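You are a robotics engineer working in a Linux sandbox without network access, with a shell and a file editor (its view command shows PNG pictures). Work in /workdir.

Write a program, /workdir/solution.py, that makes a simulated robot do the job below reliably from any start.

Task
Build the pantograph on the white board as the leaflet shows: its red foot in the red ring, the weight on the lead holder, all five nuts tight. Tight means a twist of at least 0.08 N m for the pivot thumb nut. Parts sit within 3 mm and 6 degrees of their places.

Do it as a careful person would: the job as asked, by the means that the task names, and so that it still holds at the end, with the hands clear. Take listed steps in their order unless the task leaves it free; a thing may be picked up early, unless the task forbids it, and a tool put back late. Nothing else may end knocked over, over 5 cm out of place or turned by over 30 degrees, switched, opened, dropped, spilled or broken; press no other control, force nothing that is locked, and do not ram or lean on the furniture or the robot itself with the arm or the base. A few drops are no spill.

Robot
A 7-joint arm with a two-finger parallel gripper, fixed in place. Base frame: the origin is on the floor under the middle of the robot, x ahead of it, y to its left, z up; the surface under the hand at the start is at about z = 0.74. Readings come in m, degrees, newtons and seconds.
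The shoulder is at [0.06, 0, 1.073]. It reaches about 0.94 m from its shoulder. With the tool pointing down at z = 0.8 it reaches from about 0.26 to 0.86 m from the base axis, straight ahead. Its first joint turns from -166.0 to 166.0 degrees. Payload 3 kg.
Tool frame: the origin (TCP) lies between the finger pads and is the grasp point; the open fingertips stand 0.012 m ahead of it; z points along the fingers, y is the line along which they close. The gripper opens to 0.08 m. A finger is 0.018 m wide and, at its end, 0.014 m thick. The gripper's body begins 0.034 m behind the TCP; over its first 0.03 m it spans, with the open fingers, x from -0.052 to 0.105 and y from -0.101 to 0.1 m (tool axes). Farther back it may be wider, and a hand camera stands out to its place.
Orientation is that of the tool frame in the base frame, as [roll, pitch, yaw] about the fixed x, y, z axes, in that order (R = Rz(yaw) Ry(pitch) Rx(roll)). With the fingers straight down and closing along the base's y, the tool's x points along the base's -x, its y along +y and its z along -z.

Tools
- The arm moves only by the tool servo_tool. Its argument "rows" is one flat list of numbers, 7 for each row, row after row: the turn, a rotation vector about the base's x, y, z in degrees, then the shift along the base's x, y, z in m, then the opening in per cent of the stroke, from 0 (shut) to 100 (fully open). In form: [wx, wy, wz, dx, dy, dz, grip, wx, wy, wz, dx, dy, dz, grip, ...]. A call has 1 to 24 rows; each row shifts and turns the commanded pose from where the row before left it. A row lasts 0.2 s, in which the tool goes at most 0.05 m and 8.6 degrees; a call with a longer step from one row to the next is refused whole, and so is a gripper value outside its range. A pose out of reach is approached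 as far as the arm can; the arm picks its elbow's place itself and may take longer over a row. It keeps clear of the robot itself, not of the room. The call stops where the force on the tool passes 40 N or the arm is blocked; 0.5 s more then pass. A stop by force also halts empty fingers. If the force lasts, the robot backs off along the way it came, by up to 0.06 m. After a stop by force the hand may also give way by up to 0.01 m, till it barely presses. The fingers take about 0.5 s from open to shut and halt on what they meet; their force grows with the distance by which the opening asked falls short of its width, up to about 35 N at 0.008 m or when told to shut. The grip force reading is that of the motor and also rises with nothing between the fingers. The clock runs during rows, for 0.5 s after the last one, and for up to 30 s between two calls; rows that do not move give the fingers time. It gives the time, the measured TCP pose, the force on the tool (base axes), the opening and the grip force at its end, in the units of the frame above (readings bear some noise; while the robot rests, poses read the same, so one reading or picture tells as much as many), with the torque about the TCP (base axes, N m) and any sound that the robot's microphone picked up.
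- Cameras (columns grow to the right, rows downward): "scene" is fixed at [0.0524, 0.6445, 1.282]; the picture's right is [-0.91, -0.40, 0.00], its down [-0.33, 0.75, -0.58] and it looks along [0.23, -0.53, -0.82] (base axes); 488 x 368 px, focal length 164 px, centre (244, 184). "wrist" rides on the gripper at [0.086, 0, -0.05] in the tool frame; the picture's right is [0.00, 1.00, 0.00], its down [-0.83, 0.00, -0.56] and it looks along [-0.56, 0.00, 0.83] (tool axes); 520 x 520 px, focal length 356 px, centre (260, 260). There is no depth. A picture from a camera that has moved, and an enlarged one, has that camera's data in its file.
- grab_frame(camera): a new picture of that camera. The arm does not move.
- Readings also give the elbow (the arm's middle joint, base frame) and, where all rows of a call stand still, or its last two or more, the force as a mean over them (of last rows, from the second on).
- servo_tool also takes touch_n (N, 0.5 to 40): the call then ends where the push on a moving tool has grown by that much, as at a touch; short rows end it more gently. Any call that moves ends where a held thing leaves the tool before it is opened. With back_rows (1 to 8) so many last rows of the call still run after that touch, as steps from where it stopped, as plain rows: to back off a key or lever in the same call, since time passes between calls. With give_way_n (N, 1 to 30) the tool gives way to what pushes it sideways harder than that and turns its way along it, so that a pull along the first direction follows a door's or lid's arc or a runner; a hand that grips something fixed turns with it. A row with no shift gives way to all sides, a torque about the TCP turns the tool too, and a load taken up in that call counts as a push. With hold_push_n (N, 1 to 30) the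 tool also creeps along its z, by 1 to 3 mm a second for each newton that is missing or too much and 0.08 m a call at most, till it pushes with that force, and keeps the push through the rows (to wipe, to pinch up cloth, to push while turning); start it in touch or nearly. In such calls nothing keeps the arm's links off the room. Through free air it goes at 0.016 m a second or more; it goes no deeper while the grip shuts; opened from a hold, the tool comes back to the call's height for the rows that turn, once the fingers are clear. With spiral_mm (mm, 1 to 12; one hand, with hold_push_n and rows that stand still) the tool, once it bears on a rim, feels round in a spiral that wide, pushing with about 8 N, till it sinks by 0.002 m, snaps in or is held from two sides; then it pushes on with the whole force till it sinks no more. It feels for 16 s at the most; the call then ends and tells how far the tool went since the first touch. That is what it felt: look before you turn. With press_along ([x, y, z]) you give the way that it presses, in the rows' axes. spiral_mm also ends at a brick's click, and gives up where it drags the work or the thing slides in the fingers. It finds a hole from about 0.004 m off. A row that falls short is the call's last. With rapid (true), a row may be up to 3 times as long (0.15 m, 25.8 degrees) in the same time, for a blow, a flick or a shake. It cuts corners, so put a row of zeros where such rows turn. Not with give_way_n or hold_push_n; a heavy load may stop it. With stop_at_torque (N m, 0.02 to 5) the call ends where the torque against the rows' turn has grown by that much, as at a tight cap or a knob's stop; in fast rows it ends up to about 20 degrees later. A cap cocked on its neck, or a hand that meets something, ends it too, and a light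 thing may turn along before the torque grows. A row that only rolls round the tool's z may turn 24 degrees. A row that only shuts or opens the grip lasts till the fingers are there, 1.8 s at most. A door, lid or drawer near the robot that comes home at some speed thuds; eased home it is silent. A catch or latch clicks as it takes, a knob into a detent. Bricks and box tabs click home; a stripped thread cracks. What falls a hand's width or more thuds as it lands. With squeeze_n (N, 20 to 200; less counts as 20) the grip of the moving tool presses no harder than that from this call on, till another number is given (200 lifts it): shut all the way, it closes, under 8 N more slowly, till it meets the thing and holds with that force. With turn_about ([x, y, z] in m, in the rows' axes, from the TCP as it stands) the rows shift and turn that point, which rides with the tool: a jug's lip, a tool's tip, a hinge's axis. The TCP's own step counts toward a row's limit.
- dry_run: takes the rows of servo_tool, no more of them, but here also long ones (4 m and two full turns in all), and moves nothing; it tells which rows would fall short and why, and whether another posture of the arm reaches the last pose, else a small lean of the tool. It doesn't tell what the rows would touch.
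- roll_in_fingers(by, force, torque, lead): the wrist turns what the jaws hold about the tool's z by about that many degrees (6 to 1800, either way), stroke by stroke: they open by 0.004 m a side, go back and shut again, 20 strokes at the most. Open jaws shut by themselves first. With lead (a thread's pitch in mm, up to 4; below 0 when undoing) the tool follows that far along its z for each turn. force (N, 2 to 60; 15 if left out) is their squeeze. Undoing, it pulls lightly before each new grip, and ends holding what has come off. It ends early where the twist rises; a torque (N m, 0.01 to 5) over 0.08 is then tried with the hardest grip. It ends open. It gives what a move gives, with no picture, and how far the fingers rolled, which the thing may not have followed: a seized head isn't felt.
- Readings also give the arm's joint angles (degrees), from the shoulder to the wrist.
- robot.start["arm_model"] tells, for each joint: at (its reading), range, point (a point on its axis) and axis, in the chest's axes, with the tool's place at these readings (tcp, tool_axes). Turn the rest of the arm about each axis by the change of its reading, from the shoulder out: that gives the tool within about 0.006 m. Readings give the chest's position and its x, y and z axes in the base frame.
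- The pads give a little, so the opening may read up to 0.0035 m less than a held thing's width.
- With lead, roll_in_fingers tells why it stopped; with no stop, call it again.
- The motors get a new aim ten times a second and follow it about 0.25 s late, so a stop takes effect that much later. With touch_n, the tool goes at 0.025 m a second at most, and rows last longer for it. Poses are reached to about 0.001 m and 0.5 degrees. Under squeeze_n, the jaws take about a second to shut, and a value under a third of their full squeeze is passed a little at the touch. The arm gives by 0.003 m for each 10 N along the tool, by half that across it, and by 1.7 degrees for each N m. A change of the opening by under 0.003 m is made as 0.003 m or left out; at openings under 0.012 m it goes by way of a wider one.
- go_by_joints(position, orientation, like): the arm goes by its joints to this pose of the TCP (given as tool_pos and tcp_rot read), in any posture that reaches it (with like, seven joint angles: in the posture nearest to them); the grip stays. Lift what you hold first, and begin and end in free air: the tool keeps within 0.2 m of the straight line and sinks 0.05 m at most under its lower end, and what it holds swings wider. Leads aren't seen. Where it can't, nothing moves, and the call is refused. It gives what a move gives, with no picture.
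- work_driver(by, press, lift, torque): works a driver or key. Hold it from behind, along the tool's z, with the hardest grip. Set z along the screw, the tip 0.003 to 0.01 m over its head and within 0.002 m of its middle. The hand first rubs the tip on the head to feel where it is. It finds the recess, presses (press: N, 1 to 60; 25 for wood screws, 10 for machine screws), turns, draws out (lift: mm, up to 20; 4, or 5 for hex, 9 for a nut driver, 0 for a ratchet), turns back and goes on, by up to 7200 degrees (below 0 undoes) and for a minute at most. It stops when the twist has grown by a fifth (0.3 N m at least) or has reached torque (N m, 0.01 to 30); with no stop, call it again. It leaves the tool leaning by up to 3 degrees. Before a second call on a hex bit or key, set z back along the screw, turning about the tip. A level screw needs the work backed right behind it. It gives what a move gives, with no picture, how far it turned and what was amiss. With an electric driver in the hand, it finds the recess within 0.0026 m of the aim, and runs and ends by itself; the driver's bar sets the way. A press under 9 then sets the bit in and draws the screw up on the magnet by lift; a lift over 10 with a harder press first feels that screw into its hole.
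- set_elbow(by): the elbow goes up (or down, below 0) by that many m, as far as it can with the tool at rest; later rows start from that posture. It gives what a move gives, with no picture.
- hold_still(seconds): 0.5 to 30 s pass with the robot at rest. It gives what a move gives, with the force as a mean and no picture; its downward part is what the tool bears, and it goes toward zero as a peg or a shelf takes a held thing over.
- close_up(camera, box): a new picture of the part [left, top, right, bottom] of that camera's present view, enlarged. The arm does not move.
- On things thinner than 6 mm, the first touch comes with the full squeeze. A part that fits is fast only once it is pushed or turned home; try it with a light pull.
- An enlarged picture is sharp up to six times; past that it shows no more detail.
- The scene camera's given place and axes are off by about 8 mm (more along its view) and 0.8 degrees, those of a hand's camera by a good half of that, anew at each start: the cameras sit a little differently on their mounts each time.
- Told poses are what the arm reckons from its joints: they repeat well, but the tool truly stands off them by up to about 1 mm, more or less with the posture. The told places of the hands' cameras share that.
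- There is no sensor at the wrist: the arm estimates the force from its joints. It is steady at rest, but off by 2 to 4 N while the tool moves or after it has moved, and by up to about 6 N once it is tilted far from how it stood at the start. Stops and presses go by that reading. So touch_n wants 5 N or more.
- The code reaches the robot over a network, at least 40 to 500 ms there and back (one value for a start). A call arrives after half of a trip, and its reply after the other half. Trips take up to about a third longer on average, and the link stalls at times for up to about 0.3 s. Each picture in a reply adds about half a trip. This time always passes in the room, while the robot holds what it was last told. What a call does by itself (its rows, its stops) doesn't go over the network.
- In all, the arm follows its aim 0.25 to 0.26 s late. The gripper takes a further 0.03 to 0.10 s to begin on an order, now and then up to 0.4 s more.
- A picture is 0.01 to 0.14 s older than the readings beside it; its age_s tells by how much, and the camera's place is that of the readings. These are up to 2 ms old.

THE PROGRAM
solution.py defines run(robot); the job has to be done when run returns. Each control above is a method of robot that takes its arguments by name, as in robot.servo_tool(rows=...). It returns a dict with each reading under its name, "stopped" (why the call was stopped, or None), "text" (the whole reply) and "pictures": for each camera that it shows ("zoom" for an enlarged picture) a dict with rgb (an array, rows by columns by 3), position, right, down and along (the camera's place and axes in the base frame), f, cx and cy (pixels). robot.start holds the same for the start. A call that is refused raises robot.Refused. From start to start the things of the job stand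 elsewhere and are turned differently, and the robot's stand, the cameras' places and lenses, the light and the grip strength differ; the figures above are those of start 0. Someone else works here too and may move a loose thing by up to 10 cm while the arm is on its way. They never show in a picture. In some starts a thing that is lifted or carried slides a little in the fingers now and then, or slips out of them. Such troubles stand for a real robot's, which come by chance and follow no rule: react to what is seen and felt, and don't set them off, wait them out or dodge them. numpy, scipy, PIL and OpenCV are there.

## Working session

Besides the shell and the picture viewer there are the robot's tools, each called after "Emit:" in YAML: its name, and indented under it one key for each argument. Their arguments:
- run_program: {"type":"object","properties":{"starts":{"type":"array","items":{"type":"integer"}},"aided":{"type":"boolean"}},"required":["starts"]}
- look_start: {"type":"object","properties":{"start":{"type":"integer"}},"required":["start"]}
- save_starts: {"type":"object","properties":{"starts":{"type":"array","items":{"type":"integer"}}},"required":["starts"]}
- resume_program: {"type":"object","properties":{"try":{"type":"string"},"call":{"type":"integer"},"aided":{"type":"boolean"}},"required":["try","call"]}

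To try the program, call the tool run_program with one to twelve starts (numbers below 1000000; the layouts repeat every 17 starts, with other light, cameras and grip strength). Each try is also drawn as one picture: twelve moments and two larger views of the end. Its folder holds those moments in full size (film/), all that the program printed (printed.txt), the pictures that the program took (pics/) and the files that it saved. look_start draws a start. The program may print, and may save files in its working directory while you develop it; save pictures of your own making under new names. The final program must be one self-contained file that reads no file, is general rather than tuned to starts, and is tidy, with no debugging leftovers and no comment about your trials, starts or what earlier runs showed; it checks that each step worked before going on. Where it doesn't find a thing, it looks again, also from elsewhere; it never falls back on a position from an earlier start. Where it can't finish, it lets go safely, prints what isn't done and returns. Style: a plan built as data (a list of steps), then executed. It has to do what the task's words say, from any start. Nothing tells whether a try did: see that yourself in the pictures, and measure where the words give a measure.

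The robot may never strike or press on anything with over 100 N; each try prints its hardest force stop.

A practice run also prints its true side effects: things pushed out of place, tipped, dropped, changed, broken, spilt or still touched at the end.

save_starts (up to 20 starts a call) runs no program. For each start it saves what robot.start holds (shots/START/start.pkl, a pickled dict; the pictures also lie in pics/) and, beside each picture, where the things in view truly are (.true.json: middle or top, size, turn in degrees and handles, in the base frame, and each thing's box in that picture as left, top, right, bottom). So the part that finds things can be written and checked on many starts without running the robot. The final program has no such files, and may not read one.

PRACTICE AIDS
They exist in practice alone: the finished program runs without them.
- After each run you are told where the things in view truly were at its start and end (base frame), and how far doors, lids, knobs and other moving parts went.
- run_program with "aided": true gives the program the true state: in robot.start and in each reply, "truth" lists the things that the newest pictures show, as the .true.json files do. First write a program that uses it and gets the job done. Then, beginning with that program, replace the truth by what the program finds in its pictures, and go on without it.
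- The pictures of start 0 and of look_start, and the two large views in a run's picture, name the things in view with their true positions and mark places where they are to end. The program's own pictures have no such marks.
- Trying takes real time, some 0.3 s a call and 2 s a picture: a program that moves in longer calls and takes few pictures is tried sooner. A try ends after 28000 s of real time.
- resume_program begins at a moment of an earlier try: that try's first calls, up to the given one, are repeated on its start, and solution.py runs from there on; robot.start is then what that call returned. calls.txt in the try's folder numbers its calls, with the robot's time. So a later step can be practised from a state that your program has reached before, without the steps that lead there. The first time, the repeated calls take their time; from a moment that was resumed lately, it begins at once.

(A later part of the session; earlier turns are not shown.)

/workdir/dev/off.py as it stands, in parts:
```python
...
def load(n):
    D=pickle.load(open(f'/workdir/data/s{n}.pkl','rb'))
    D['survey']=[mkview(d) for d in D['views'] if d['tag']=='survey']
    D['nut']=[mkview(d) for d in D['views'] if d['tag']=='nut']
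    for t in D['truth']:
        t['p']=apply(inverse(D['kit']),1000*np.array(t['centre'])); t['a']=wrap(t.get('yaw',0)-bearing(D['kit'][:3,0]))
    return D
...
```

```bash
cd /workdir && cat dev/src/d_shapes.py dev/debug.py dev/x_nut.py; cat tmp/strokes.py; ls dev runs | head -80
```

```text
# ---------------------------------------------------------------------------------------------
# Shapes of the parts
# ---------------------------------------------------------------------------------------------

@dataclass(frozen=True, eq=False)
class Shape:
    """A part in its own frame: z is up from its underside, x runs along a bar from its first hole or stud."""
    name: str
    middle: tuple
    slabs: tuple = ()    # x from, x to, half width, z from, z to
    drums: tuple = ()    # x, radius, z from, z to
    circles: tuple = ()  # x, radius, z, weight
    width: float = 0.0   # between the fingers
    colour: str = ""
    marks: tuple = ()    # x, radius, z and colour of rings that tell its ends apart
    top: float = 0.0     # height of its top face over the floor, as it lies in the kit
    grip: float = 0.0    # how far ahead of the TCP its middle is held
    most_lean: float = 180.0  # of the hand, while it puts the part on

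    def hides(self, eye, points, skin=0.2):
        """Whether the part's own body lies on the line of sight to each point."""
        rays = points - eye + 1e-9
        hidden = np.zeros(len(points), bool)
        for x0, x1, half, z0, z1 in self.slabs:
            a = (np.array([x0, -half, z0]) + skin - eye) / rays
            b = (np.array([x1, half, z1]) - skin - eye) / rays
            enter, leave = np.minimum(a, b).max(1), np.maximum(a, b).min(1)
            hidden |= (enter < leave) & (enter < 1) & (leave > 0)
        for x, radius, z0, z1 in self.drums:
            start = eye[:2] - [x, 0]
            square = (rays[:, :2] ** 2).sum(1)
            nearest = -(rays[:, :2] @ start) / square
            spread = nearest ** 2 - (start @ start - (radius - skin) ** 2) / square
            half = np.sqrt(spread.clip(0))
            a, b = (z0 + skin - eye[2]) / rays[:, 2], (z1 - skin - eye[2]) / rays[:, 2]
            enter, leave = np.maximum(nearest - half, np.minimum(a, b)), np.minimum(nearest + half, np.maximum(a, b))
            hidden |= (enter < leave) & (enter < 1) & (leave > 0)
        return hidden

    def edges(self, eye):
        """Points, directions and weights of the edges that show from this eye."""
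        pieces = []

        def line(a, b, spacing, outward=None):
            a, b = np.array(a, float), np.array(b, float)
            count = int(np.clip(np.linalg.norm(b - a) / spacing, 2, 60))
            points = a + (np.arange(count)[:, None] + 0.5) / count * (b - a)
            points, weight = points[~self.hides(eye, points)], 1.0
            if outward is not None:
                normal = unit(np.cross(b - a, a - eye))
                normal *= np.sign(normal @ outward)
                if (normal * outward).min() < -1e-9:
                    normal, weight = unit(outward), 0.5
                points = points + ROUNDING * (normal - outward)
            pieces.append(np.c_[points, np.tile([*unit(b - a), weight], (len(points), 1))])

        for x0, x1, half, z0, z1 in self.slabs:
            for z, up in ((z0, -1), (z1, 1)):
                for x, side in ((x0, -1), (x1, 1)):
                    line((x0, side * half, z), (x1, side * half, z), 4.0, np.array([0, side, up]))
                    line((x, 1 - half, z), (x, half - 1, z), 2.0, np.array([side, 0, up]))
        for x, radius, z0, z1 in self.drums:
            distance = np.hypot(eye[0] - x, eye[1])
            if distance > 0.25 * abs(eye[2] - z1) + radius:
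                for side in (-1, 1):
                    foot = [x, 0, 0] + radius * towards(
                        bearing(eye[:2] - [x, 0]) + side * np.degrees(np.arccos(radius / distance)))
                    line(foot + z0 * UP, foot + z1 * UP, 1.5)
        for x, radius, z, weight in self.circles:
            angles = np.linspace(0, 2 * np.pi, int(12 + 3 * radius), endpoint=False)
            c, s, one = np.cos(angles), np.sin(angles), np.ones(len(angles))
            circle = np.c_[x + radius * c, radius * s, z * one, -s, c, 0 * one, weight * one]
            pieces.append(circle[~self.hides(eye, circle[:, :3])])
        edges = np.concatenate(pieces)
        return edges[:, :3], edges[:, 3:6], edges[:, 6]

    def boxes(self):
        return np.array([((x0, -half, z0), (x1, half, z1)) for x0, x1, half, z0, z1 in self.slabs]
                        + [((x - r, -r, z0), (x + r, r, z1)) for x, r, z0, z1 in self.drums], float)

    @lru_cache(maxsize=None)
    def hull(self, spacing=4.0):
        """Points all over the part's outside."""
        points = []
        for x0, x1, half, z0, z1 in self.slabs:
            points.append(box_points((x0, -half, z0), (x1, half, z1), spacing))
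        for x, radius, z0, z1 in self.drums:
            points += [ring(x, share * radius, z) for share in (0.4, 1)
                       for z in np.linspace(z0, z1, int((z1 - z0) / spacing) + 2)]
        return np.concatenate(points)


def ring(x, radius, z):
    return np.array([x, 0, z]) + radius * np.array([towards(angle) for angle in range(0, 360, 20)])


def box_points(low, high, spacing):
    axes = [np.linspace(a, b, int(np.ceil(abs(b - a) / spacing)) + 1) for a, b in zip(low, high)]
    points = np.stack(np.meshgrid(*axes), -1).reshape(-1, 3)
    return points[((points == low) | (points == high)).any(1)]


BAR_THICK, ROUNDING, STUD_TOP = 7.0, 1.2, 23.0


def stud_circles(x, base=BAR_THICK, top=STUD_TOP):
    return (x, 3.0, max(base, top - 8), 0.7), (x, 3.0, top - 1.5, 1.0), (x, 1.9, top, 1.0)


def hole_circles(x, radius, top, weight=1.5):
    return (x, radius, top, weight), (x, radius, 0.0, weight)


LONG_PALE = Shape(
    "long pale bar", (120, 0, 3.5), width=22.0, grip=4.0, colour="pale", top=15.0,
    marks=((120, 1.5, 19, "grey"), (240, 1.5, 19, "grey")),
    slabs=((-11, 251, 11, 0, 7),),
    drums=((120, 3, 7, 21.3), (240, 3, 7, 21.3), (120, 9, -8, 0), (240, 9, -8, 0)),
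    circles=hole_circles(0, 3.4, 7) + stud_circles(120) + stud_circles(240))
SHORT_PALE = Shape(
    "short pale bar", (60, 0, 3.5), width=22.0, grip=4.0, colour="pale", top=15.0,
    marks=((0, 8, 7, "red"), (120, 1.5, 19, "grey")),
    slabs=((-11.3, 11.3, 11.3, -0.2, 7.2), (11.3, 131, 11, 0, 7)),
    drums=((0, 3, 7, 21.3), (120, 3, 7, 21.3), (0, 5, -8, 0), (120, 9, -8, 0)),
    circles=stud_circles(0) + stud_circles(120))
LONG_DARK = Shape(
    "long dark bar", (120, 0, 3.5), width=22.0, grip=3.5, colour="dark", top=28.0, marks=((240, 8, 18, "brass"),),
    slabs=((-11, 253, 11, 0, 7),),
    drums=((240, 9.5, -6, 18), (214, 5, -19, 0)),
    circles=hole_circles(0, 3.4, 7) + hole_circles(120, 3.4, 7)
    + ((240, 9.5, 18, 1.0), (240, 6.3, 18, 1.0), (240, 9.5, 7, 1.0)))
SHORT_DARK = Shape(
    "short dark bar", (60, 0, 3.5), width=22.0, grip=3.5, colour="dark", top=19.0,
    slabs=((-11, 131, 11, 0, 7),),
    circles=hole_circles(0, 3.4, 7) + hole_circles(120, 3.4, 7))
WASHER = Shape(
    "washer", (0, 0, 2), width=19.0, grip=7.5, most_lean=35.0, colour="black", top=12.0, drums=((0, 9.5, 0, 4),),
    circles=((0, 9.5, 0, 1.0), (0, 9.5, 4, 1.0)) + hole_circles(0, 3.3, 4, 0.7))
NUT = Shape(
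    "nut", (0, 0, 7), width=24.0, grip=6.5, most_lean=4.0, colour="brass", top=12.0,
    drums=((0, 11.9, 3.7, 11.3), (0, 11.2, 3, 12), (0, 7, 0, 3)),
    circles=((0, 11.3, 12, 1.0), (0, 11.8, 3.5, 1.0), (0, 7, 0, 1.0)) + hole_circles(0, 3.25, 12))
WEIGHT = Shape(
    "weight", (0, 0, 6), width=28.0, grip=7.5, most_lean=45.0, colour="grey", top=12.0, drums=((0, 14, 0, 12),),
    circles=((0, 14, 0, 0.6), (0, 14, 12, 1.0)) + hole_circles(0, 4.35, 12))
HOLDER = Shape(
    "lead holder", (0, 0, 48), width=12.0, grip=6.0, colour="blue", top=48.0,
    drums=((0, 6, 10, 57), (0, 4, 57, 78), (0, 2, 0, 10)),
    circles=((0, 6, 56.5, 1.0), (0, 4, 57.5, 0.5), (0, 4, 73, 1.0), (0, 3.6, 79, 1.0)))
DISCS = (WASHER, NUT, WEIGHT)

# What the parts go onto. Each stands on the board's plane, and its middle is the point to look at.
POST_SEAT = Shape(
    "post", (0, 0, 12), drums=((0, 12, 0, 2), (0, 9, 2, 8), (0, 3, 8, 18.3)),
    circles=((0, 12, 2, 1.0), (0, 9, 8, 1.0)) + stud_circles(0, 8, 20))
RING_SEAT = Shape(
    "ring", (0, 0, 4), drums=((0, 8.5, 0, 4),), circles=((0, 8.5, 0, 0.7), (0, 8.5, 4, 1.0), (0, 5.6, 4, 1.0)))
BARE_STUD = Shape("stud", (0, 0, 24), drums=((0, 3, 15, 29.3),), circles=stud_circles(0, 15, 31))
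WASHER_STUD = Shape(
    "stud with its washer", (0, 0, 24), drums=((0, 9.5, 15, 19), (0, 3, 19, 29.3)),
    circles=((0, 9.5, 19, 0.4), (0, 9.5, 15, 0.4)) + stud_circles(0, 19, 31))
STUD_TIP = Shape("stud in its hole", (0, 0, 28), drums=((0, 3, 26, 29.3),), circles=stud_circles(0, 26, 31))
POST_TIP = Shape("post in its hole", (0, 0, 17), drums=((0, 3, 15, 18.3),), circles=stud_circles(0, 15, 20))
SLEEVE = Shape(
    "sleeve", (0, 0, 35), drums=((0, 9.5, 26, 37),), circles=((0, 9.5, 37, 1.0), (0, 6.3, 37, 1.0), (0, 9.5, 26, 0.7)))
HOLDER_TOP = Shape(
    "lead holder's top", (0, 0, 70), drums=((0, 6, 48, 57), (0, 4, 57, 78)), circles=HOLDER.circles)


import pickle, os, copy
_log = open('trace.txt', 'w', buffering=1) if __name__ != 'lib' else None
_spy = dict(truth=[], worker=None, n=0, calls=0)
np.set_printoptions(suppress=True, linewidth=200)
def trace(control, arguments, reply):
    a = {k: (len(v) // 7 if k == 'rows' else v) for k, v in arguments.items()}
    extra = [l for l in reply['text'].splitlines() if not l.startswith(('t:', 'tool_pos', 'tcp_rot', 'wrist_force', 'ft_torque', 'gripper_width', 'grasp_force', 'joint angles', 'elbow', 'joints allow', 'chest', 'mean force'))]
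    w = _spy['worker']
    p = (inverse(w.arm.kit) @ w.arm.measured) if w else tool_pose(reply)
    print('   #', _spy['calls'], reply['t'], control, a, p[:3, 3].round(1), 'h%.1f l%.1f' % (heading_of(p), angle_between(p[:3, 2], -UP)), 'F', reply['wrist_force'], 'T', reply['ft_torque'], 'w', reply['gripper_width'], reply['grasp_force'], 'q', *[round(reply['joint angles'][k]) for k in (0, 2, 6)], ' | '.join(extra), file=_log, flush=True)
def overlay(view, items, gamma=0.75):
    im = (255 * (view.rgb / 255.) ** gamma).astype('u1')
    for shape, place in items:
        for p in view.project(visible_edges(view, shape, place)[1]):
            cv2.circle(im, (int(p[0] * 16), int(p[1] * 16)), 20, (0, 255, 255), -1, cv2.LINE_AA, 4)
    return im
def spy(robot, worker):
    _spy['worker'] = worker
    for nm in ('grab_frame', 'close_up', 'servo_tool', 'roll_in_fingers', 'hold_still', 'dry_run', 'go_by_joints', 'set_elbow'):
        def wrapf(f):
            def g(**kw):
                _spy['calls'] += 1
                r = f(**kw)
                if r.get('truth'): _spy['truth'] = r['truth']
                return r
            return g
        setattr(robot, nm, wrapf(getattr(robot, nm)))
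_names = {'long pale bar': 'long pale bar', 'short pale bar': 'short pale bar', 'long dark bar': 'long dark bar', 'short dark bar': 'short dark bar', 'washer': 'nylon washer', 'nut': 'pivot thumb nut', 'weight': 'ring weight', 'lead holder': 'lead holder'}
_centres = {'long pale bar': (120, 0, 7.5), 'short pale bar': (60, 0, 7.5), 'long dark bar': (121, 0, -0.5), 'short dark bar': (60, 0, 3.5), 'washer': (0, 0, 2), 'nut': (0, 0, 6), 'weight': (0, 0, 6), 'lead holder': (0, 0, 40)}
def _truth(shape, place):
    w = _spy['worker']
    if shape.name not in _names or not w: return ''
    c = apply(place, _centres[shape.name])
    ts = [(apply(inverse(w.arm.kit), 1000 * np.array(t['centre'])), t) for t in _spy['truth'] if t['name'] == _names[shape.name]]
    if not ts: return ''
    p, t = min(ts, key=lambda e: np.linalg.norm(e[0] - c))
    return ' ERR %s' % (c - p).round(1) + (' yaw %.2f' % wrap(2 * (bearing(place[:3, 0]) + bearing(w.arm.kit[:3, 0]) - t['yaw'])) .__truediv__(2) if shape.slabs else '') + ' tilt %s' % t.get('tilt') + (' turn %s' % t.get('yaw') if shape is NUT else '')
def report(tag, part, fit, views, before=None):
    _spy['n'] += 1
    s = '%03d %s %s fit %.2f at %s yaw %.2f tilt %.1f' % (_spy['n'], tag, part.shape.name, fit, part.place[:3, 3].round(1), bearing(part.place[:3, 0]), part.tilt)
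    if before is not None:
        d = inverse(before) @ part.place; m = np.array(part.shape.middle, float)
        s += ' d %s %s' % ((apply(d, m) - m).round(2), turn_of(d[:3, :3]).round(2))
    print(s + _truth(part.shape, part.place), file=_log)
    cv2.imwrite('o%03d.jpg' % _spy['n'], np.hstack([cv2.resize(overlay(v, [(part.shape, part.place)]), (520, 520)) for v in views])[..., ::-1])
    keep = []
    for v in views:
        keep.append(dict(rgb=cv2.imencode('.png', v.rgb)[1], f=v.focal, c=v.centre, camera=v.camera, tool=v.tool, opening=v.opening, blockers=[(a.name, b) for a, b in v.blockers]))
    pickle.dump(dict(tag=tag, shape=part.shape.name, place=part.place, before=before, fit=fit, views=keep, truth=_spy['truth'], kit=_spy['worker'].arm.kit, tone=_spy['worker'].bench.tone), open('r%03d.pkl' % _spy['n'], 'wb'))
def report_hover(w, goal):
    d = inverse(goal) @ w.arm.tool @ w.hold
    print('hover miss', d[:3, 3].round(2), turn_of(d[:3, :3]).round(2), file=_log)
def state_of(w):
    a = {k: v for k, v in w.arm.__dict__.items() if k not in ('robot', 'reply')}
    return dict(arm=a, parts=[(p.shape.name, p.place, p.score, p.fitted) for p in w.bench.parts], tone=w.bench.tone, held=w.bench.parts.index(w.held) if w.held else None, hold=w.hold, calls=_spy['calls'])
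def restore(robot, state):
    shapes = {s.name: s for s in STOCK}
    if 'wrist' not in robot.start.get('pictures', {}):
        robot.start['pictures'] = robot.grab_frame(camera='wrist')['pictures']
    w = Builder(robot); spy(robot, w)
    w.arm.__dict__.update(state['arm']); _spy['calls'] = state['calls']
    w.bench.parts = [Part(shapes[n], p, s, f) for n, p, s, f in state['parts']]; w.bench.tone = state['tone']
    if state['held'] is not None: w.held, w.hold = w.bench.parts[state['held']], state['hold']
    return w
_make_plan = make_plan
def make_plan():
    plan = _make_plan(); return [plan[0], plan[8]]
_fetch = Builder.fetch
def _fetch2(self, step):
    if step.shape is NUT and not _spy.get('boosted'):
        _spy['boosted'] = True
        nuts = [t for t in self.arm.robot.start['truth'] if t['name'] == 'pivot thumb nut']
        t = max(nuts, key=lambda t: t.get('tilt', 0) - 100 * t['centre'][2])
        c = apply(inverse(self.arm.kit), 1000 * np.array(t['centre']))
        p = min(self.bench.loose(NUT), key=lambda p: np.linalg.norm(p.middle - c))
        print('odd nut', t.get('tilt'), c.round(), p.middle.round(), round(p.score, 2)); p.score = 2.9
    return _fetch(self, step)
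Builder.fetch = _fetch2
import re,sys
for run in sys.argv[1:]:
    L=open(f'runs/{run}/trace.txt').read().splitlines()
    print('==',run)
    out=''
    for l in L:
        if l.startswith('stroke'):
            if out: print(out)
            out=' '.join(l.split()[:3])
        elif 'seated nut' in l:
            out+=' turn'+l.split('turn')[-1]+' xy'+re.search(r'at \[(.*?)\]',l).group(1).strip()[:13]
        elif l.startswith('   #') and out:
            m=re.search(r"'rows': (\d+).*? h(\S+) .*F \[(.*?)\] T \[.*?, .*?, (.*?)\] w (\S+) (\S+)",l)
            if m and ('stop_at' in l): out+=f" | go h{m[2]} Tz{m[4]} g{m[6]} F{m[3].replace(' ','')} {'STOP' if 'stopped' in l else ''}"; st=0
            elif m and 'go h' in out and out.count(';')<2 and (m[1] in '7 1'.split()): out+=f" ; h{m[2]} Tz{m[4]}"
    print(out)
dev:
base.py
build.py
debug.py
ed.py
embed.py
lib.py
mont.py
off.py
sheet.py
src
x_nut.py
x_survey.py
x_try.py
x_wrist.py

runs:
002_start1
003_start1
004_start1
005_start1
006_start1
007_start1
008_start1
009_start20
009_start23
010_start34
010_start35
010_start36
010_start37
010_start38
010_start39
010_start40
010_start41
010_start42
011_start43
011_start44
011_start45
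011_start46
011_start47
011_start48
011_start49
011_start50
012_start34
013_start34
014_start34
015_start34
016_start34
017_start34
018_start34
018_start36
018_start37
018_start40
019_start34
020_start35
020_start36
020_start37
020_start38
020_start39
020_start40
020_start41
020_start42
020_start43
020_start44
020_start45
020_start46
021_start38
022_start37
023_start37
024_start38
025_start36
025_start37
025_start38
025_start40
025_start41
025_start44
025_start46
025_start50
```

```bash
cd /workdir && python3 tmp/strokes.py 025_start50 025_start36 | cut -c1-170 | head -60
```

```text
== 025_start50
 turn 39.0 xy-154.4  -74.4
stroke 0 4.43 | go h13.8 Tz0.01 g22.2 F-0.7,-0.3,0.0  turn 126.0 xy-154.4  -74.5 ; h-70.9 Tz-0.09
stroke 1 3.6 | go h74.1 Tz0.0 g22.2 F-2.0,1.1,-0.5 STOP ; h58.0 Tz0.04 ; h58.0 Tz0.07 turn -100.0 xy-154.2  -74.4
stroke 2 3.11 | go h13.6 Tz-0.09 g22.2 F-1.4,0.4,-0.3  turn -9.0 xy-154.4  -74.6 ; h-71.0 Tz0.07
stroke 3 2.34 | go h13.8 Tz-0.13 g21.8 F-1.8,0.5,-0.8  turn 82.0 xy-154.2  -74.7 ; h-70.9 Tz-0.01
stroke 4 1.52 | go h13.6 Tz-0.02 g21.5 F-1.3,0.2,-0.4  turn 171.0 xy-153.9  -74.5 ; h-70.9 Tz-0.08
stroke 5 0.81 | go h-173.4 Tz-0.03 g22.2 F0.0,0.5,-1.2 STOP ; h-189.4 Tz0.13 ; h-189.4 Tz0.06 turn 58.0 xy-154.   -74.6
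stroke 6 0.72 | go h-90.5 Tz-0.01 g22.1 F-0.7,1.6,0.2 STOP ; h-106.5 Tz0.16 ; h-106.5 Tz0.09 turn 50.0 xy-153.8  -74.5
stroke 7 0.67 | go h-80.7 Tz0.15 g22.0 F-0.6,-1.2,-0.4 STOP ; h-96.6 Tz0.19 ; h-97.1 Tz0.0 turn 33.0 xy-153.8  -74.2
stroke 8 0.32 | go h-85.6 Tz0.2 g21.9 F-1.9,-0.3,-0.2 STOP ; h-101.5 Tz0.08 ; h-101.5 Tz-0.1 turn 33.0 xy-154.1  -74. 
stroke 9 0.52 | go h-84.5 Tz0.16 g22.1 F-1.8,-0.8,-0.9 STOP ; h-100.3 Tz0.09 ; h-100.8 Tz-0.07 turn 33.0 xy-153.7  -74.2
stroke 10 0.62
== 025_start36
 turn -83.0 xy-153.5  -74.6
stroke 0 5.2 | go h44.4 Tz-0.27 g21.8 F-2.4,1.0,2.1 STOP ; h28.7 Tz-0.21 ; h28.7 Tz-0.22 turn 6.0 xy-153.6  -75.3
stroke 1 4.51 | go h-103.4 Tz-0.24 g22.2 F-2.5,1.6,1.1 STOP ; h-119.6 Tz-0.04 ; h-119.6 Tz-0.03 turn -52.0 xy-152.9  -75. 
stroke 2 4.43 | go h24.0 Tz-0.32 g21.3 F0.3,2.1,0.5  turn 47.0 xy-152.7  -75.1 ; h-60.8 Tz-0.25
stroke 3 3.66 | go h-70.4 Tz-0.21 g21.9 F-4.2,2.8,4.8 STOP ; h-86.2 Tz-0.28 ; h-86.2 Tz-0.23 turn 26.0 xy-152.7  -74.6
stroke 4 3.4 | go h24.3 Tz-0.19 g22.4 F-2.4,0.2,1.8  turn 109.0 xy-152.8  -74.2 ; h-60.8 Tz-0.14
stroke 5 2.71 | go h24.0 Tz-0.24 g21.8 F-4.6,3.9,0.7  turn -178.0 xy-152.2  -74.1 ; h-60.9 Tz-0.19
stroke 6 1.74 | go h24.2 Tz-0.24 g22.1 F-2.4,0.8,0.4  turn -89.0 xy-151.9  -74.1
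stroke 7 1.06 | go h-74.0 Tz-0.2 g22.1 F-3.2,0.8,1.5 STOP ; h-90.0 Tz0.01 ; h-90.0 Tz-0.2 turn -102.0 xy-152.   -74.1
stroke 8 1.5 | go h-94.8 Tz-0.26 g21.8 F-2.9,1.0,1.6 STOP ; h-110.2 Tz-0.09 ; h-110.5 Tz-0.16 turn -88.0 xy-152.   -74.7
stroke 9 1.21 | go h-177.2 Tz-0.05 g21.4 F0.3,-0.1,0.7 STOP ; h-193.5 Tz-0.15 ; h-193.5 Tz-0.24 turn -102.0 xy-152.2  -74.1
stroke 10 1.53 | go h-88.6 Tz0.06 g21.5 F-3.2,1.2,1.4 STOP ; h-104.0 Tz-0.13 ; h-104.3 Tz-0.24 turn -102.0 xy-152.2  -74. 
stroke 11 1.24 | go h-88.1 Tz0.01 g22.2 F-1.8,1.6,0.9 STOP ; h-104.0 Tz-0.25 ; h-104.0 Tz-0.38 turn -102.0 xy-151.7  -73.4
stroke 12 1.26 | go h-62.9 Tz-0.35 g22.2 F-1.8,0.8,1.2 STOP ; h-78.9 Tz-0.17 ; h-78.9 Tz-0.27 turn -102.0 xy-151.4  -73.5
stroke 13 1.16 | go h-81.7 Tz0.08 g22.5 F-0.6,0.5,0.8 STOP ; h-97.8 Tz0.08 ; h-97.8 Tz-0.07 turn -102.0 xy-151.   -73.6
stroke 14 1.21 | go h-92.0 Tz-0.14 g22.4 F-4.9,-1.1,2.0 STOP ; h-107.5 Tz-0.05 ; h-107.6 Tz-0.13 turn -86.0 xy-151.3  -73.9
stroke 15 1.17 | go h-85.5 Tz-0.25 g22.0 F-1.0,-0.2,0.7 STOP ; h-101.2 Tz-0.03 ; h-101.7 Tz-0.13 turn -102.0 xy-151.1  -74. 
stroke 16 1.32 | go h-83.9 Tz0.09 g21.9 F-0.5,1.6,0.8 STOP ; h-100.1 Tz0.02 ; h-100.1 Tz-0.1 turn -102.0 xy-151.5  -73.6
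stroke 17 1.33 | go h-86.9 Tz-0.1 g21.7 F-2.8,1.5,1.3 STOP ; h-102.8 Tz-0.04 ; h-102.8 Tz-0.1 turn -102.0 xy-151.   -74. 
stroke 18 1.34 | go h-82.5 Tz-0.02 g21.6 F-1.0,-0.8,1.6 STOP ; h-98.4 Tz-0.06 ; h-98.9 Tz-0.17 turn -102.0 xy-150.7  -73.9
stroke 19 1.23 | go h-87.4 Tz-0.12 g22.1 F-2.1,1.6,0.8 STOP ; h-103.1 Tz-0.03 ; h-103.1 Tz-0.12 turn -102.0 xy-150.6  -74.2
stroke 20 1.11 | go h-85.1 Tz-0.05 g22.3 F-3.6,0.9,2.2 STOP ; h-101.1 Tz-0.04 ; h-101.1 Tz-0.12 turn -102.0 xy-151.3  -74.2
stroke 21 1.31 | go h-87.2 Tz-0.04 g21.9 F-3.1,1.9,1.6 STOP ; h-103.0 Tz-0.16 ; h-103.0 Tz-0.22 turn -13.0 xy-154.2  -74.7
stroke 0 5.12 | go h-74.2 Tz-0.35 g21.4 F-3.2,1.1,1.4 STOP ; h-90.6 Tz-0.19 ; h-90.6 Tz-0.17 turn -41.0 xy-154.3  -74.8
stroke 1 5.3 | go h-113.2 Tz-0.08 g22.0 F-2.7,1.6,1.4 STOP ; h-129.0 Tz-0.22 ; h-129.0 Tz-0.24 turn -107.0 xy-153.7  -74. 
stroke 2 4.82 | go h23.6 Tz-0.22 g22.0 F-0.8,0.1,0.5  turn -23.0 xy-153.7  -74.1 ; h-60.5 Tz-0.21
stroke 3 3.87 | go h-108.9 Tz-0.25 g22.3 F-1.4,-0.7,1.8 STOP ; h-124.8 Tz-0.18 ; h-124.8 Tz-0.18 turn -87.0 xy-153.8  -74. 
stroke 4 4.05 | go h-97.6 Tz-0.07 g21.9 F-0.7,-0.3,0.9 STOP ; h-113.8 Tz-0.21 ; h-113.8 Tz-0.24 turn -136.0 xy-153.4  -73.8
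stroke 5 3.98 | go h-89.5 Tz-0.04 g21.7 F-2.9,0.7,1.3 STOP ; h-105.2 Tz-0.1 ; h-105.6 Tz-0.2 turn -172.0 xy-154.1  -74.2
stroke 6 3.75 | go h23.7 Tz-0.3 g22.0 F1.5,2.0,-0.1  turn -88.0 xy-153.5  -74.3
stroke 7 3.05 | go h23.5 Tz-0.27 g21.9 F1.1,1.5,0.5  turn 1.0 xy-153.2  -74.3 ; h-60.7 Tz-0.26
stroke 8 2.03 | go h-198.0 Tz-0.25 g22.2 F-2.7,2.4,0.3 STOP ; h-213.9 Tz-0.22 ; h-213.9 Tz-0.21 turn -147.0 xy-153.4  -74.3
stroke 9 1.93 | go h45.7 Tz-0.01 g21.9 F-0.6,0.8,1.5 STOP ; h29.7 Tz-0.11 ; h29.7 Tz-0.26 turn -20.0 xy-153.2  -74.1
stroke 10 1.41 | go h-62.3 Tz-0.24 g21.5 F-2.2,-0.4,0.8 STOP ; h-78.3 Tz-0.07 ; h-78.3 Tz-0.08 turn -20.0 xy-153.   -74.1
stroke 11 1.2 | go h-65.7 Tz-0.14 g22.5 F-1.3,1.3,1.4 STOP ; h-81.4 Tz-0.06 ; h-81.4 Tz-0.16 turn -14.0 xy-152.7  -74.3
stroke 12 1.22 | go h-91.0 Tz-0.06 g22.3 F-3.5,2.5,1.1 STOP ; h-106.9 Tz-0.11 ; h-107.4 Tz-0.24 turn -20.0 xy-152.9  -73.6
stroke 13 1.39 | go h-66.1 Tz-0.29 g21.9 F-1.0,-2.1,0.6 STOP ; h-81.7 Tz-0.02 ; h-81.7 Tz-0.14 turn -14.0 xy-152.8  -73.8
stroke 14 1.08 | go h-136.5 Tz-0.03 g21.8 F-1.9,0.2,1.9 STOP ; h-152.3 Tz-0.09 ; h-152.8 Tz-0.14 turn -20.0 xy-152.4  -73.4
stroke 15 1.2 | go h-91.3 Tz0.0 g22.7 F-1.6,0.6,1.0 STOP ; h-107.6 Tz0.11 ; h-107.6 Tz-0.06 turn -20.0 xy-152.4  -73.4
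stroke 16 1.08 | go h-62.8 Tz-0.13 g21.9 F-2.3,1.3,-0.3 STOP ; h-78.7 Tz-0.12 ; h-79.2 Tz-0.13 turn -12.0 xy-152.   -73.8
stroke 17 1.39 | go h-64.5 Tz-0.14 g22.2 F-3.7,1.2,0.1 STOP ; h-80.2 Tz0.05 ; h-80.2 Tz-0.08 turn -13.0 xy-151.9  -73.6
stroke 18 1.28 | go h-89.2 Tz-0.14 g22.0 F-3.0,2.1,1.0 STOP ; h-105.1 Tz0.01 ; h-105.6 Tz-0.19 turn -20.0 xy-152.2  -73.6
stroke 19 1.21 | go h-67.3 Tz-0.22 g22.5 F-2.1,-0.7,2.4 STOP ; h-83.1 Tz0.05 ; h-83.1 Tz-0.07 turn -16.0 xy-151.6  -73.8
stroke 20 1.09 | go h-64.6 Tz-0.12 g21.9 F-4.4,2.0,2.1 STOP ; h-80.7 Tz-0.1 ; h-81.0 Tz-0.2 turn -13.0 xy-151.8  -73.8
stroke 21 1.4 | go h-68.1 Tz-0.24 g22.0 F-3.0,-0.8,3.6 STOP ; h-84.1 Tz0.01 ; h-84.1 Tz-0.13 turn -56.0 xy-153.3  -75.6
stroke 0 4.93 | go h23.7 Tz-0.19 g22.4 F-0.6,-1.4,1.4  turn 47.0 xy-152.8  -75.7
```

```bash
cd /workdir && cat dev/src/e_fit.py dev/src/f_spot.py
```

```text
# ---------------------------------------------------------------------------------------------
# Fitting shapes to pictures
# ---------------------------------------------------------------------------------------------

def colour_boost(log):
    """Stresses changes of hue over those of light and shade."""
    grey = log.mean(-1, keepdims=True)
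    return ((grey + 2.5 * (log - grey)) / np.sqrt(3)).astype(np.float32)


def edge_field(image, blur, faint=0.07):
    """The doubled direction of the edge at each pixel; its length nears 1 for any clear edge."""
    smooth = cv2.GaussianBlur(image, (0, 0), blur)
    scale = 2.5 * np.hypot(blur, 1.0) / 8
    gx, gy = scale * cv2.Sobel(smooth, -1, 1, 0), scale * cv2.Sobel(smooth, -1, 0, 1)
    xx, yy, xy = (gx * gx).sum(-1), (gy * gy).sum(-1), (gx * gy).sum(-1)
    return (np.dstack([xx - yy, 2 * xy]) / (xx + yy + faint ** 2)[..., None]).astype(np.float32)


def field_of(view, blur):
    blur = round(float(np.clip(blur, 0.7, 8)) * 2) / 2
    if blur not in view.fields:
        view.fields[blur] = edge_field(colour_boost(view.log), blur)
    return view.fields[blur]


def doubled(normals):
    return np.stack([normals[..., 0] ** 2 - normals[..., 1] ** 2, 2 * normals[..., 0] * normals[..., 1]], -1)


def pixels_per_mm(view, points):
    return view.focal / np.maximum((points - view.eye) @ view.camera[:3, 2], 20.0)


def visible_edges(view, shape, place):
    """The shape's edges that this view shows: points in its own frame, in the kit's, directions and weights."""
    local, directions, weights = shape.edges(apply(inverse(place), view.eye))
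    points = apply(place, local)
    shown = view.sees(points, 3) & ~view.behind_blockers(points)
    return local[shown], points[shown], directions[shown] @ place[:3, :3].T, weights[shown]


def edge_scores(view, shape, place, offsets, tolerance):
    """How well the shape's edges lie on the picture's, from -1 to 1, for each shift of the shape."""
    _, points, directions, weights = visible_edges(view, shape, place)
    if len(points) < 8:
        return np.zeros(len(offsets))
    field = field_of(view, 0.5 * tolerance * np.median(pixels_per_mm(view, points)))
    wanted = doubled(image_normals(view, points, directions)[2]) * weights[:, None]
    return np.einsum("ijk,jk->i", sample(field, view.project(points + offsets[:, None])), wanted) / weights.sum()


def nearest_edges(view, points, directions, reach):
    """The clearest edge within reach of each point: where it is, its normal and how much it counts."""
    pixels, along, normals = image_normals(view, points, directions)
    scale = pixels_per_mm(view, points)
    span = np.maximum(reach * scale, 2.0)
    steps = np.linspace(-1, 1, 33)
    smooth = view.smooth(np.clip(np.median(span) / 8, 0.7, 3.0))
    across = pixels[:, None] + (span[:, None] * steps)[..., None] * normals[:, None]
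    half = np.maximum(span / 8, 1.0)[:, None, None] * normals[:, None]
    side = np.maximum(0.25 * scale, 1.0)[:, None, None] * along[:, None]
    change = sum(sample(smooth, across + half + k * side) - sample(smooth, across - half + k * side) for k in (-1, 0, 1))
    strength = np.linalg.norm(change, axis=-1) / 3
    crest = np.zeros(strength.shape, bool)
    crest[:, 1:-1] = (strength[:, 1:-1] >= strength[:, :-2]) & (strength[:, 1:-1] > strength[:, 2:])
    merit = crest * np.sqrt(strength) * np.exp(-0.8 * steps ** 2)
    index = merit.argmax(1)
    contrast = (crest * strength)[np.arange(len(index)), index]
    offset = span * (peak_offsets(strength, index) / 16 - 1)
    return pixels + offset[:, None] * normals, normals, contrast ** 2 / (contrast ** 2 + 0.04 ** 2)


def moved(place, pivot, x):
    """The pose after a shift and a turn about the pivot, both in the shape's own axes."""
    rotation = turn(x[3:])
    return place @ pose(x[:3] + pivot - rotation @ pivot, rotation)


def refine(views, shape, place, doubt, reaches=(1.6, 1.0, 0.6, 0.4), expected=None):
    """Draws the shape onto the nearest edges. Doubt is how far it may shift and turn from the expected pose."""
    pivot, doubt = np.array(shape.middle, float), np.asarray(doubt, float)
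    expected = place if expected is None else expected
    change = inverse(expected) @ place
    x = np.r_[apply(change, pivot) - pivot, turn_of(change[:3, :3])]
    for reach in reaches:
        place, seen = moved(expected, pivot, x), []
        for view in views:
            local, points, directions, weights = visible_edges(view, shape, place)
            if len(points) >= 8:
                pixels, normals, clear = nearest_edges(view, points, directions, reach)
                scale = pixels_per_mm(view, points)
                seen.append((view, local, pixels, normals / scale[:, None], weights * clear / (0.15 ** 2 + scale ** -2)))
        if not seen:
            break

        def misses(y):
            there = moved(expected, pivot, y)
            return np.concatenate([((v.project(apply(there, p)) - q) * n).sum(1) for v, p, q, n, _ in seen])

        weights = np.concatenate([s[4] for s in seen])
        for _ in range(4):
            miss = misses(x)
            slope = np.stack([(misses(x + 0.01 * e) - miss) / 0.01 for e in np.eye(6)], 1)
            trust = weights / (1 + (miss / (0.35 * reach)) ** 2) ** 2
            x = x - np.linalg.solve(slope.T @ (slope * trust[:, None]) + np.diag(doubt ** -2.0),
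                                    slope.T @ (miss * trust) + x / doubt ** 2)
    return moved(expected, pivot, x)


def agreement(views, shape, place, tolerance=0.3):
    """The share of the shape's edges that have a like edge of the pictures right on them."""
    hits = total = 0.0
    for view in views:
        _, points, directions, weights = visible_edges(view, shape, place)
        if len(points) >= 8:
            scale = pixels_per_mm(view, points)
            found, normals, clear = nearest_edges(view, points, directions, 2 * tolerance)
            miss = np.linalg.norm(found - view.project(points), axis=1) / np.maximum(tolerance * scale, 1.0)
            aligned = (sample(field_of(view, 0.2 * np.median(scale)), found[None])[0] * doubled(normals)).sum(1)
            hits += (weights * clear * np.exp(-0.5 * miss ** 4) * (2.5 * aligned).clip(0, 1)).sum()
            total += weights.sum()
    return hits / max(total, 15.0)


def lattice(extents, step, axes=np.eye(3)):
    """Shifts by whole steps, up to these extents either way along the axes."""
    ticks = [step * np.arange(-(extent // step), extent // step + 1) for extent in extents]
    return np.stack(np.meshgrid(*ticks), -1).reshape(-1, 3) @ axes.T


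def best_shift(views, shape, place, offsets, step):
    scores = sum(edge_scores(view, shape, place, offsets, step) for view in views)
    return scores.max(), shifted(place, offsets[scores.argmax()])


def best_fit(views, shape, coarse, doubt, step, tries, expected=None):
    """Refines the best few of the scored poses. Returns the one that agrees best with the views, and how well."""
    coarse = sorted(coarse, key=lambda entry: -entry[0])[:tries]
    reaches = [reach for reach in (4.0, 2.5, 1.6, 1.0, 0.6, 0.4) if reach <= 2 * step]
    fits = [refine(views, shape, guess, doubt, reaches, expected) for _, guess in coarse]
    scores = [agreement(views, shape, fit) for fit in fits]
    return fits[int(np.argmax(scores))], max(scores)


def locate_near(views, shape, expected, extents, doubt, swings=(0,)):
    """The shape's pose within the extents of the expected one, along the kit's axes, and its agreement."""
    guesses = [posed(shape, apply(expected, shape.middle), turn(swing * UP) @ expected[:3, :3]) for swing in swings]
    coarse = [best_shift(views, shape, guess, lattice(extents, 0.8), 0.8) for guess in guesses]
    return best_fit(views, shape, coarse, doubt, 0.8, 3, expected)


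def locate(views, shape, guesses, across, along, doubt, step=1.0, tries=3):
    """The pose near one of the guesses, across and along the line of sight, that fits best, and its agreement."""
    outline = apply(guesses[0], shape.hull(20.0))
    views = sorted(views, key=lambda view: -round(view.sees(outline).mean(), 1))

    def sight(place):
        ray = unit(apply(place, shape.middle) - views[0].eye)
        side = unit(np.cross(views[0].camera[:3, 1], ray))
        return np.array([side, np.cross(ray, side), ray]).T

    coarse = []
    for guess in guesses:
        guess = best_shift(views[:1], shape, guess, lattice((across, across, 0), step, sight(guess)), step)[1]
        coarse.append(best_shift(views, shape, guess, lattice((step, 0, along), step, sight(guess)), step))
    return best_fit(views, shape, coarse, doubt, step, tries)


def locate_in_hand(view, shape, hold):
    """The pose of a part that may have slid and tipped between the pads since it sat there so, and its agreement."""
    pads = apply(inverse(hold), (0, 0, shape.grip))

    def tipped(turns):
        return [moved(view.tool @ hold, pads, np.r_[0, 0, 0, turned]) for turned in turns]

    sideways = (0, 0, 1) if shape.slabs else (4, 0, 0)
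    near = locate([view], shape, tipped([(0, 0, 0)]), 2.4, 0, [1.5, 1, 0.5, 0.5, 2, 0.5], 0.8, 1)
    if near[1] > 0.78:
        return near
    offsets = lattice((10, 1, 10), 1.0, view.tool[:3, :3])
    coarse = [best_shift([view], shape, guess, offsets, 1.0) for guess in tipped((0, p, 0) for p in range(-30, 31, 2))]
    coarse += [best_shift([view], shape, guess, lattice((3, 2, 3), 1.0, view.tool[:3, :3]), 1.0)
               for guess in tipped(k * np.array(sideways) + (0, p, 0) for k in (-1, 1) for p in (-2, 0, 2))]
    far = best_fit([view], shape, coarse, [4, 1, 4, 2, 6, 1], 1.0, 6)
    return far if far[1] > near[1] + 0.05 else near


def upright(axis):
    """The least turn that takes the z axis to this axis."""
    hinge = np.cross(UP, axis)
    return turn(angle_between(UP, axis) * (unit(hinge) if np.linalg.norm(hinge) > 1e-6 else np.array([1.0, 0, 0])))


def posed(shape, middle, rotation):
    return pose(np.asarray(middle) - rotation @ np.array(shape.middle, float), rotation)


def all_directions(count):
    z = 1 - 2 * np.arange(count) / (count - 1)
    return [np.sqrt(1 - h * h) * towards(137.508 * k) + h * UP for k, h in enumerate(z)]


# ---------------------------------------------------------------------------------------------
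# Spotting parts in wide views
# ---------------------------------------------------------------------------------------------

SEARCH_LOW, SEARCH_HIGH = np.array([-520.0, -235.0]), np.array([520.0, 240.0])

# Log red over green, green over blue and green, against those of the tray, and their spreads.
COLOURS = {
    "pale": ((0.04, 0.04, -0.1), (0.08, 0.10, 0.7)),
    "dark": ((0.14, -0.06, -0.7), (0.06, 0.08, 0.45)),
    "brass": ((0.08, 0.65, -0.3), (0.15, 0.24, 0.9)),
    "grey": ((-0.11, -0.20, -0.4), (0.055, 0.08, 0.6)),
    "black": ((-0.14, -0.27, -1.4), (0.08, 0.10, 0.4)),
    "blue": ((-0.38, -0.78, -0.9), (0.22, 0.2, 0.7)),
    "red": ((0.8, -0.3, -0.9), (0.3, 0.25, 0.9)),
}


def tones(log):
    return np.stack([log[..., 0] - log[..., 1], log[..., 1] - log[..., 2], log[..., 1]], -1)


def tray_tone(views):
    """The colour of the bare tray, which all other colours are judged against."""
    points = np.concatenate([plane_grid((x, 0), (105, 160), TRAY_Z, 5).reshape(-1, 3) for x in (-320, 320)])
    seen = np.concatenate([tones(sample(v.log, v.project(points)[None])[0])[v.sees(points)] for v in views])
    return np.array([np.median(seen[:, 0]), np.median(seen[:, 1]), np.percentile(seen[:, 2], 70)])


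def likeness(log, colour, tone):
    middle, spread = COLOURS[colour]
    return np.exp(-0.5 * (((tones(log) - tone - middle) / spread) ** 2).sum(-1)).astype(np.float32)


def colour_at(views, points, colour, tone):
    """How like the colour these points are, in the view where they are most like it."""
    values = [likeness(sample(v.log, v.project(points)[None])[0], colour, tone)[v.sees(points)] for v in views]
    return max([float(v.mean()) for v in values if len(v) >= 3], default=0.0)


def overhead(views, shape, tone, step):
    """The views redrawn from above at the height of the shape's top: grid, likeness of colour and edge field."""
    z = TRAY_Z + shape.top
    coarse = plane_grid((SEARCH_LOW + SEARCH_HIGH) / 2, (SEARCH_HIGH - SEARCH_LOW) / 2, z, 10.0).reshape(-1, 3)
    covered = coarse[np.any([view.inside(view.project(coarse)) for view in views], 0)]
    low, high = covered[:, :2].min(0), covered[:, :2].max(0)
    grid = plane_grid((low + high) / 2, (high - low) / 2 + 10, z, step)
    layers, total = 0.0, 1e-6
    for view in views:
        log = sample(view.log, view.project(grid))
        shown = cv2.erode(view.sees(grid).astype(np.float32), np.ones((5, 5), np.uint8))
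        weight = (shown * unit(view.eye - grid)[..., 2] ** 8)[..., None].astype(np.float32)
        layers = layers + weight * np.dstack([likeness(log, shape.colour, tone), edge_field(colour_boost(log), 1.0)])
        total = total + weight
    layers = layers / total
    return grid, layers[..., 0].copy(), layers[..., 1:].copy()


def peaks(score, least, apart, most=12):
    score, found = score.copy(), []
    while len(found) < most and score.max() > least:
        row, column = np.unravel_index(score.argmax(), score.shape)
        found.append((float(score[row, column]), row, column))
        cv2.circle(score, (int(column), int(row)), int(apart), -1.0, -1)
    return found


def spot_round(views, shape, tone):
    """Scores and middles of what looks like this round part, by its colour and its rim."""
    grid, like, field = overhead(views, shape, tone, 1.0)
    radius = shape.width / 2
    x, y = np.meshgrid(*[np.arange(-24.0, 25.0)] * 2)
    distance = np.hypot(x, y) + 1e-6

    def mean_over(image, mask, weights=1.0):
        kernel = (mask * weights / mask.sum()).astype(np.float32)
        return cv2.filter2D(image, -1, kernel, borderType=cv2.BORDER_CONSTANT)

    score = (mean_over(like, (distance < radius - 1) & (distance > 0.4 * radius))
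             - mean_over(like, (distance > radius + 5) & (distance < radius + 9)))
    if shape is not HOLDER:
        wanted = doubled(np.dstack([x, y]) / distance[..., None])
        score += sum(mean_over(field[..., k], np.abs(distance - radius) < 0.8, wanted[..., k]) for k in (0, 1))
    return [(value, grid[row, column], 0.0) for value, row, column in peaks(score, 0.3, 1.5 * radius + 4)]


def spot_bar(views, shape, tone, step=1.5):
    """Scores, middles and bearings of what looks like this bar, by its four edges and its colour."""
    grid, like, field = overhead(views, shape, tone, step)
    length, half = (shape.slabs[-1][1] - shape.slabs[0][0]) / step, shape.width / 2 / step
    rows, columns = like.shape
    size = int(np.hypot(rows, columns))
    best, yaws = np.zeros(like.shape, np.float32), np.zeros(like.shape)
    for yaw in np.arange(0, 180, 180 / length * 1.5):
        warp = cv2.getRotationMatrix2D((columns / 2, rows / 2), yaw, 1.0)
        warp[:, 2] += ((size - columns) / 2, (size - rows) / 2)
        ends = cv2.warpAffine(field @ doubled(towards(yaw)).astype(np.float32), warp, (size, size))
        sides = cv2.blur(-ends, (int(length), 1))
        ends = cv2.blur(ends, (3, int(2 * half)))
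        sides = [np.roll(sides, round(k * half), 0) for k in (-1, 1)]
        ends = [np.roll(ends, round(k * length / 2), 1) for k in (-1, 1)]
        inner = cv2.blur(cv2.warpAffine(like, warp, (size, size)), (int(length), int(1.5 * half)))
        score = (0.4 * sum(sides) + 0.5 * np.minimum(*sides) + 0.3 * sum(ends)) * np.minimum(2 * inner, 1)
        score = cv2.warpAffine(score, warp, (columns, rows), flags=cv2.WARP_INVERSE_MAP | cv2.INTER_LINEAR)
        yaws[score > best] = yaw
        best = np.maximum(best, score)
    return [(value, grid[row, column], yaws[row, column]) for value, row, column in peaks(best, 0.35, 20, 5)]
```

```bash
cd /workdir && ls runs/025_start50 | grep -v '^[or][0-9]' ; cat runs/025_start50/printed.txt | head; grep -n 'stroke 7' -A14 runs/025_start50/trace.txt | cut -c1-260; python3 - <<'E'
import pickle,glob
r=pickle.load(open(sorted(glob.glob('runs/025_start50/r0*.pkl'))[-1],'rb'))
for t in r['truth']: print(t)
E
```

```text
calls.txt
film
film.png
pics
printed.txt
solution.py
trace.txt
odd nut 90 [ 257. -175.   -7.] [ 259. -173.  -12.] 0.85
147:stroke 7 0.67 [0.07 0.07]
148-   # 149 263.4 servo_tool {'rows': 15, 'squeeze_n': 25, 'stop_at_torque': 0.15} [-153.9  -74.8   30.1] h-80.7 l0.4 F [-0.6, -1.2, -0.4] T [0.0, -0.2, 0.15] w 0.0221 22.0 q -3 47 -142 stopped in row 3: the torque grew by the amount asked; the commanded pose
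149-   # 150 265.5 servo_tool {'rows': 7} [-154.   -74.7   30.1] h-96.6 l0.4 F [0.6, -0.3, 0.2] T [0.04, -0.12, 0.19] w 0.0232 21.8 q 0 44 -127 
150-   # 151 266.6 servo_tool {'rows': 1} [-154.   -74.7   30.1] h-97.1 l0.4 F [0.0, 0.1, 0.1] T [0.03, -0.1, 0.0] w 0.0352 0.1 q 0 44 -127 
151-   # 152 268.0 servo_tool {'rows': 4} [-153.9  -74.9   30.1] h-71.3 l0.4 F [-0.6, -0.5, -1.3] T [0.0, -0.01, 0.04] w 0.0352 0.1 q -4 48 -150 
152-024 seated nut fit 0.94 at [-153.8  -74.2   15.3] yaw -0.00 tilt 0.3 d [-0.04  0.27  0.32] [ 0.32  0.08 -0.  ] ERR [ 0.3 -0.  -0.2] tilt 0 turn 33.0
153-   # 154 269.4 servo_tool {'rows': 1} [-153.7  -73.7   29.4] h-71.6 l0.3 F [-0.7, -0.6, -1.0] T [-0.02, -0.06, -0.01] w 0.0352 0.1 q -4 48 -150 
154-   # 155 270.2 servo_tool {'rows': 1} [-153.8  -74.3   29.8] h-71.2 l0.1 F [-0.2, -0.9, -0.9] T [0.07, 0.0, -0.08] w 0.0352 0.3 q -4 48 -150 
155-stroke 8 0.32 [0.07 0.07 0.19]
156-   # 156 271.9 servo_tool {'rows': 15, 'squeeze_n': 25, 'stop_at_torque': 0.15} [-154.4  -74.1   29.3] h-85.6 l0.1 F [-1.9, -0.3, -0.2] T [-0.08, -0.2, 0.2] w 0.0224 21.9 q -2 46 -136 stopped in row 5: the torque grew by the amount asked; the commanded pos
157-   # 157 274.0 servo_tool {'rows': 7} [-154.4  -73.7   29.3] h-101.5 l0.1 F [-0.9, -0.2, -0.5] T [0.08, -0.01, 0.08] w 0.0234 22.0 q 1 44 -122 
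158-   # 158 275.1 servo_tool {'rows': 1} [-154.4  -73.7   29.3] h-101.5 l0.1 F [-0.7, -0.4, -0.7] T [0.11, 0.01, -0.1] w 0.0353 0.0 q 1 44 -122 
159-   # 159 276.5 servo_tool {'rows': 4} [-154.5  -74.1   29.5] h-70.7 l0.1 F [-0.4, 0.3, -0.3] T [0.01, -0.08, -0.1] w 0.0353 0.0 q -4 48 -150 
160-025 seated nut fit 0.96 at [-154.1  -74.    15.5] yaw 0.00 tilt 0.4 d [-0.3   0.28  0.52] [ 0.34  0.17 -0.  ] ERR [ 0.   0.3 -0. ] tilt 0 turn 33.0
161-   # 161 277.8 servo_tool {'rows': 1} [-153.8  -73.6   30.6] h-71.3 l0.1 F [-0.4, 0.3, -0.7] T [-0.04, -0.09, -0.1] w 0.0353 0.1 q -4 48 -150 
{'name': 'long pale bar', 'centre': [0.431, 0.356, 0.775], 'size': [0.262, 0.022, 0.031], 'yaw': 5.0, 'tilt': 0, 'foot_top_z': [0.759, 0.79]}
{'name': 'short pale bar', 'centre': [0.066, 0.477, 0.76], 'size': [0.142, 0.022, 0.031], 'yaw': -30.0, 'tilt': 4, 'foot_top_z': [0.739, 0.782]}
{'name': 'nylon washer', 'centre': [0.128, 0.488, 0.759], 'size': [0.019, 0.019, 0.004], 'yaw': -45.0, 'tilt': 0, 'foot_top_z': [0.757, 0.761]}
{'name': 'nylon washer', 'centre': [0.17, 0.53, 0.759], 'size': [0.019, 0.019, 0.004], 'yaw': -45.0, 'tilt': 0, 'foot_top_z': [0.757, 0.761]}
{'name': 'nylon washer', 'centre': [0.213, 0.572, 0.759], 'size': [0.019, 0.019, 0.004], 'yaw': -45.0, 'tilt': 0, 'foot_top_z': [0.757, 0.761]}
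{'name': 'nylon washer', 'centre': [0.255, 0.615, 0.759], 'size': [0.019, 0.019, 0.004], 'yaw': -45.0, 'tilt': 0, 'foot_top_z': [0.757, 0.761]}
{'name': 'long dark bar', 'centre': [0.652, 0.114, 0.769], 'size': [0.264, 0.022, 0.037], 'yaw': 45.0, 'tilt': 0, 'foot_top_z': [0.751, 0.788]}
{'name': 'short dark bar', 'centre': [0.655, 0.025, 0.764], 'size': [0.142, 0.022, 0.007], 'yaw': 45.0, 'tilt': 0, 'foot_top_z': [0.761, 0.768]}
{'name': 'lead holder', 'centre': [0.329, 0.59, 0.789], 'size': [0.012, 0.012, 0.08], 'yaw': -45.0, 'tilt': 0, 'foot_top_z': [0.749, 0.829]}
{'name': 'pivot thumb nut', 'centre': [0.312, 0.346, 0.78], 'size': [0.024, 0.024, 0.012], 'yaw': 33.0, 'tilt': 0, 'foot_top_z': [0.774, 0.786]}
{'name': 'pivot thumb nut', 'centre': [0.704, -0.025, 0.755], 'size': [0.024, 0.024, 0.012], 'yaw': -45.0, 'tilt': 0, 'foot_top_z': [0.749, 0.761]}
{'name': 'pivot thumb nut', 'centre': [0.728, 0.042, 0.755], 'size': [0.024, 0.024, 0.012], 'yaw': -17.0, 'tilt': 0, 'foot_top_z': [0.749, 0.761]}
{'name': 'white drawing board', 'centre': [0.475, 0.289, 0.764], 'size': [0.39, 0.262, 0.03], 'yaw': -45.0, 'tilt': 0, 'foot_top_z': [0.749, 0.779]}
{'name': 'pantograph kit board', 'centre': [0.475, 0.29, 0.76], 'size': [0.86, 0.33, 0.041], 'yaw': -45.0, 'tilt': 0, 'foot_top_z': [0.74, 0.781]}
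{'name': 'pantograph leaflet', 'centre': [0.687, 0.505, 0.873], 'size': [0.42, 0.193, 0.265], 'yaw': -43.0, 'tilt': 0, 'foot_top_z': [0.74, 1.005]}
```

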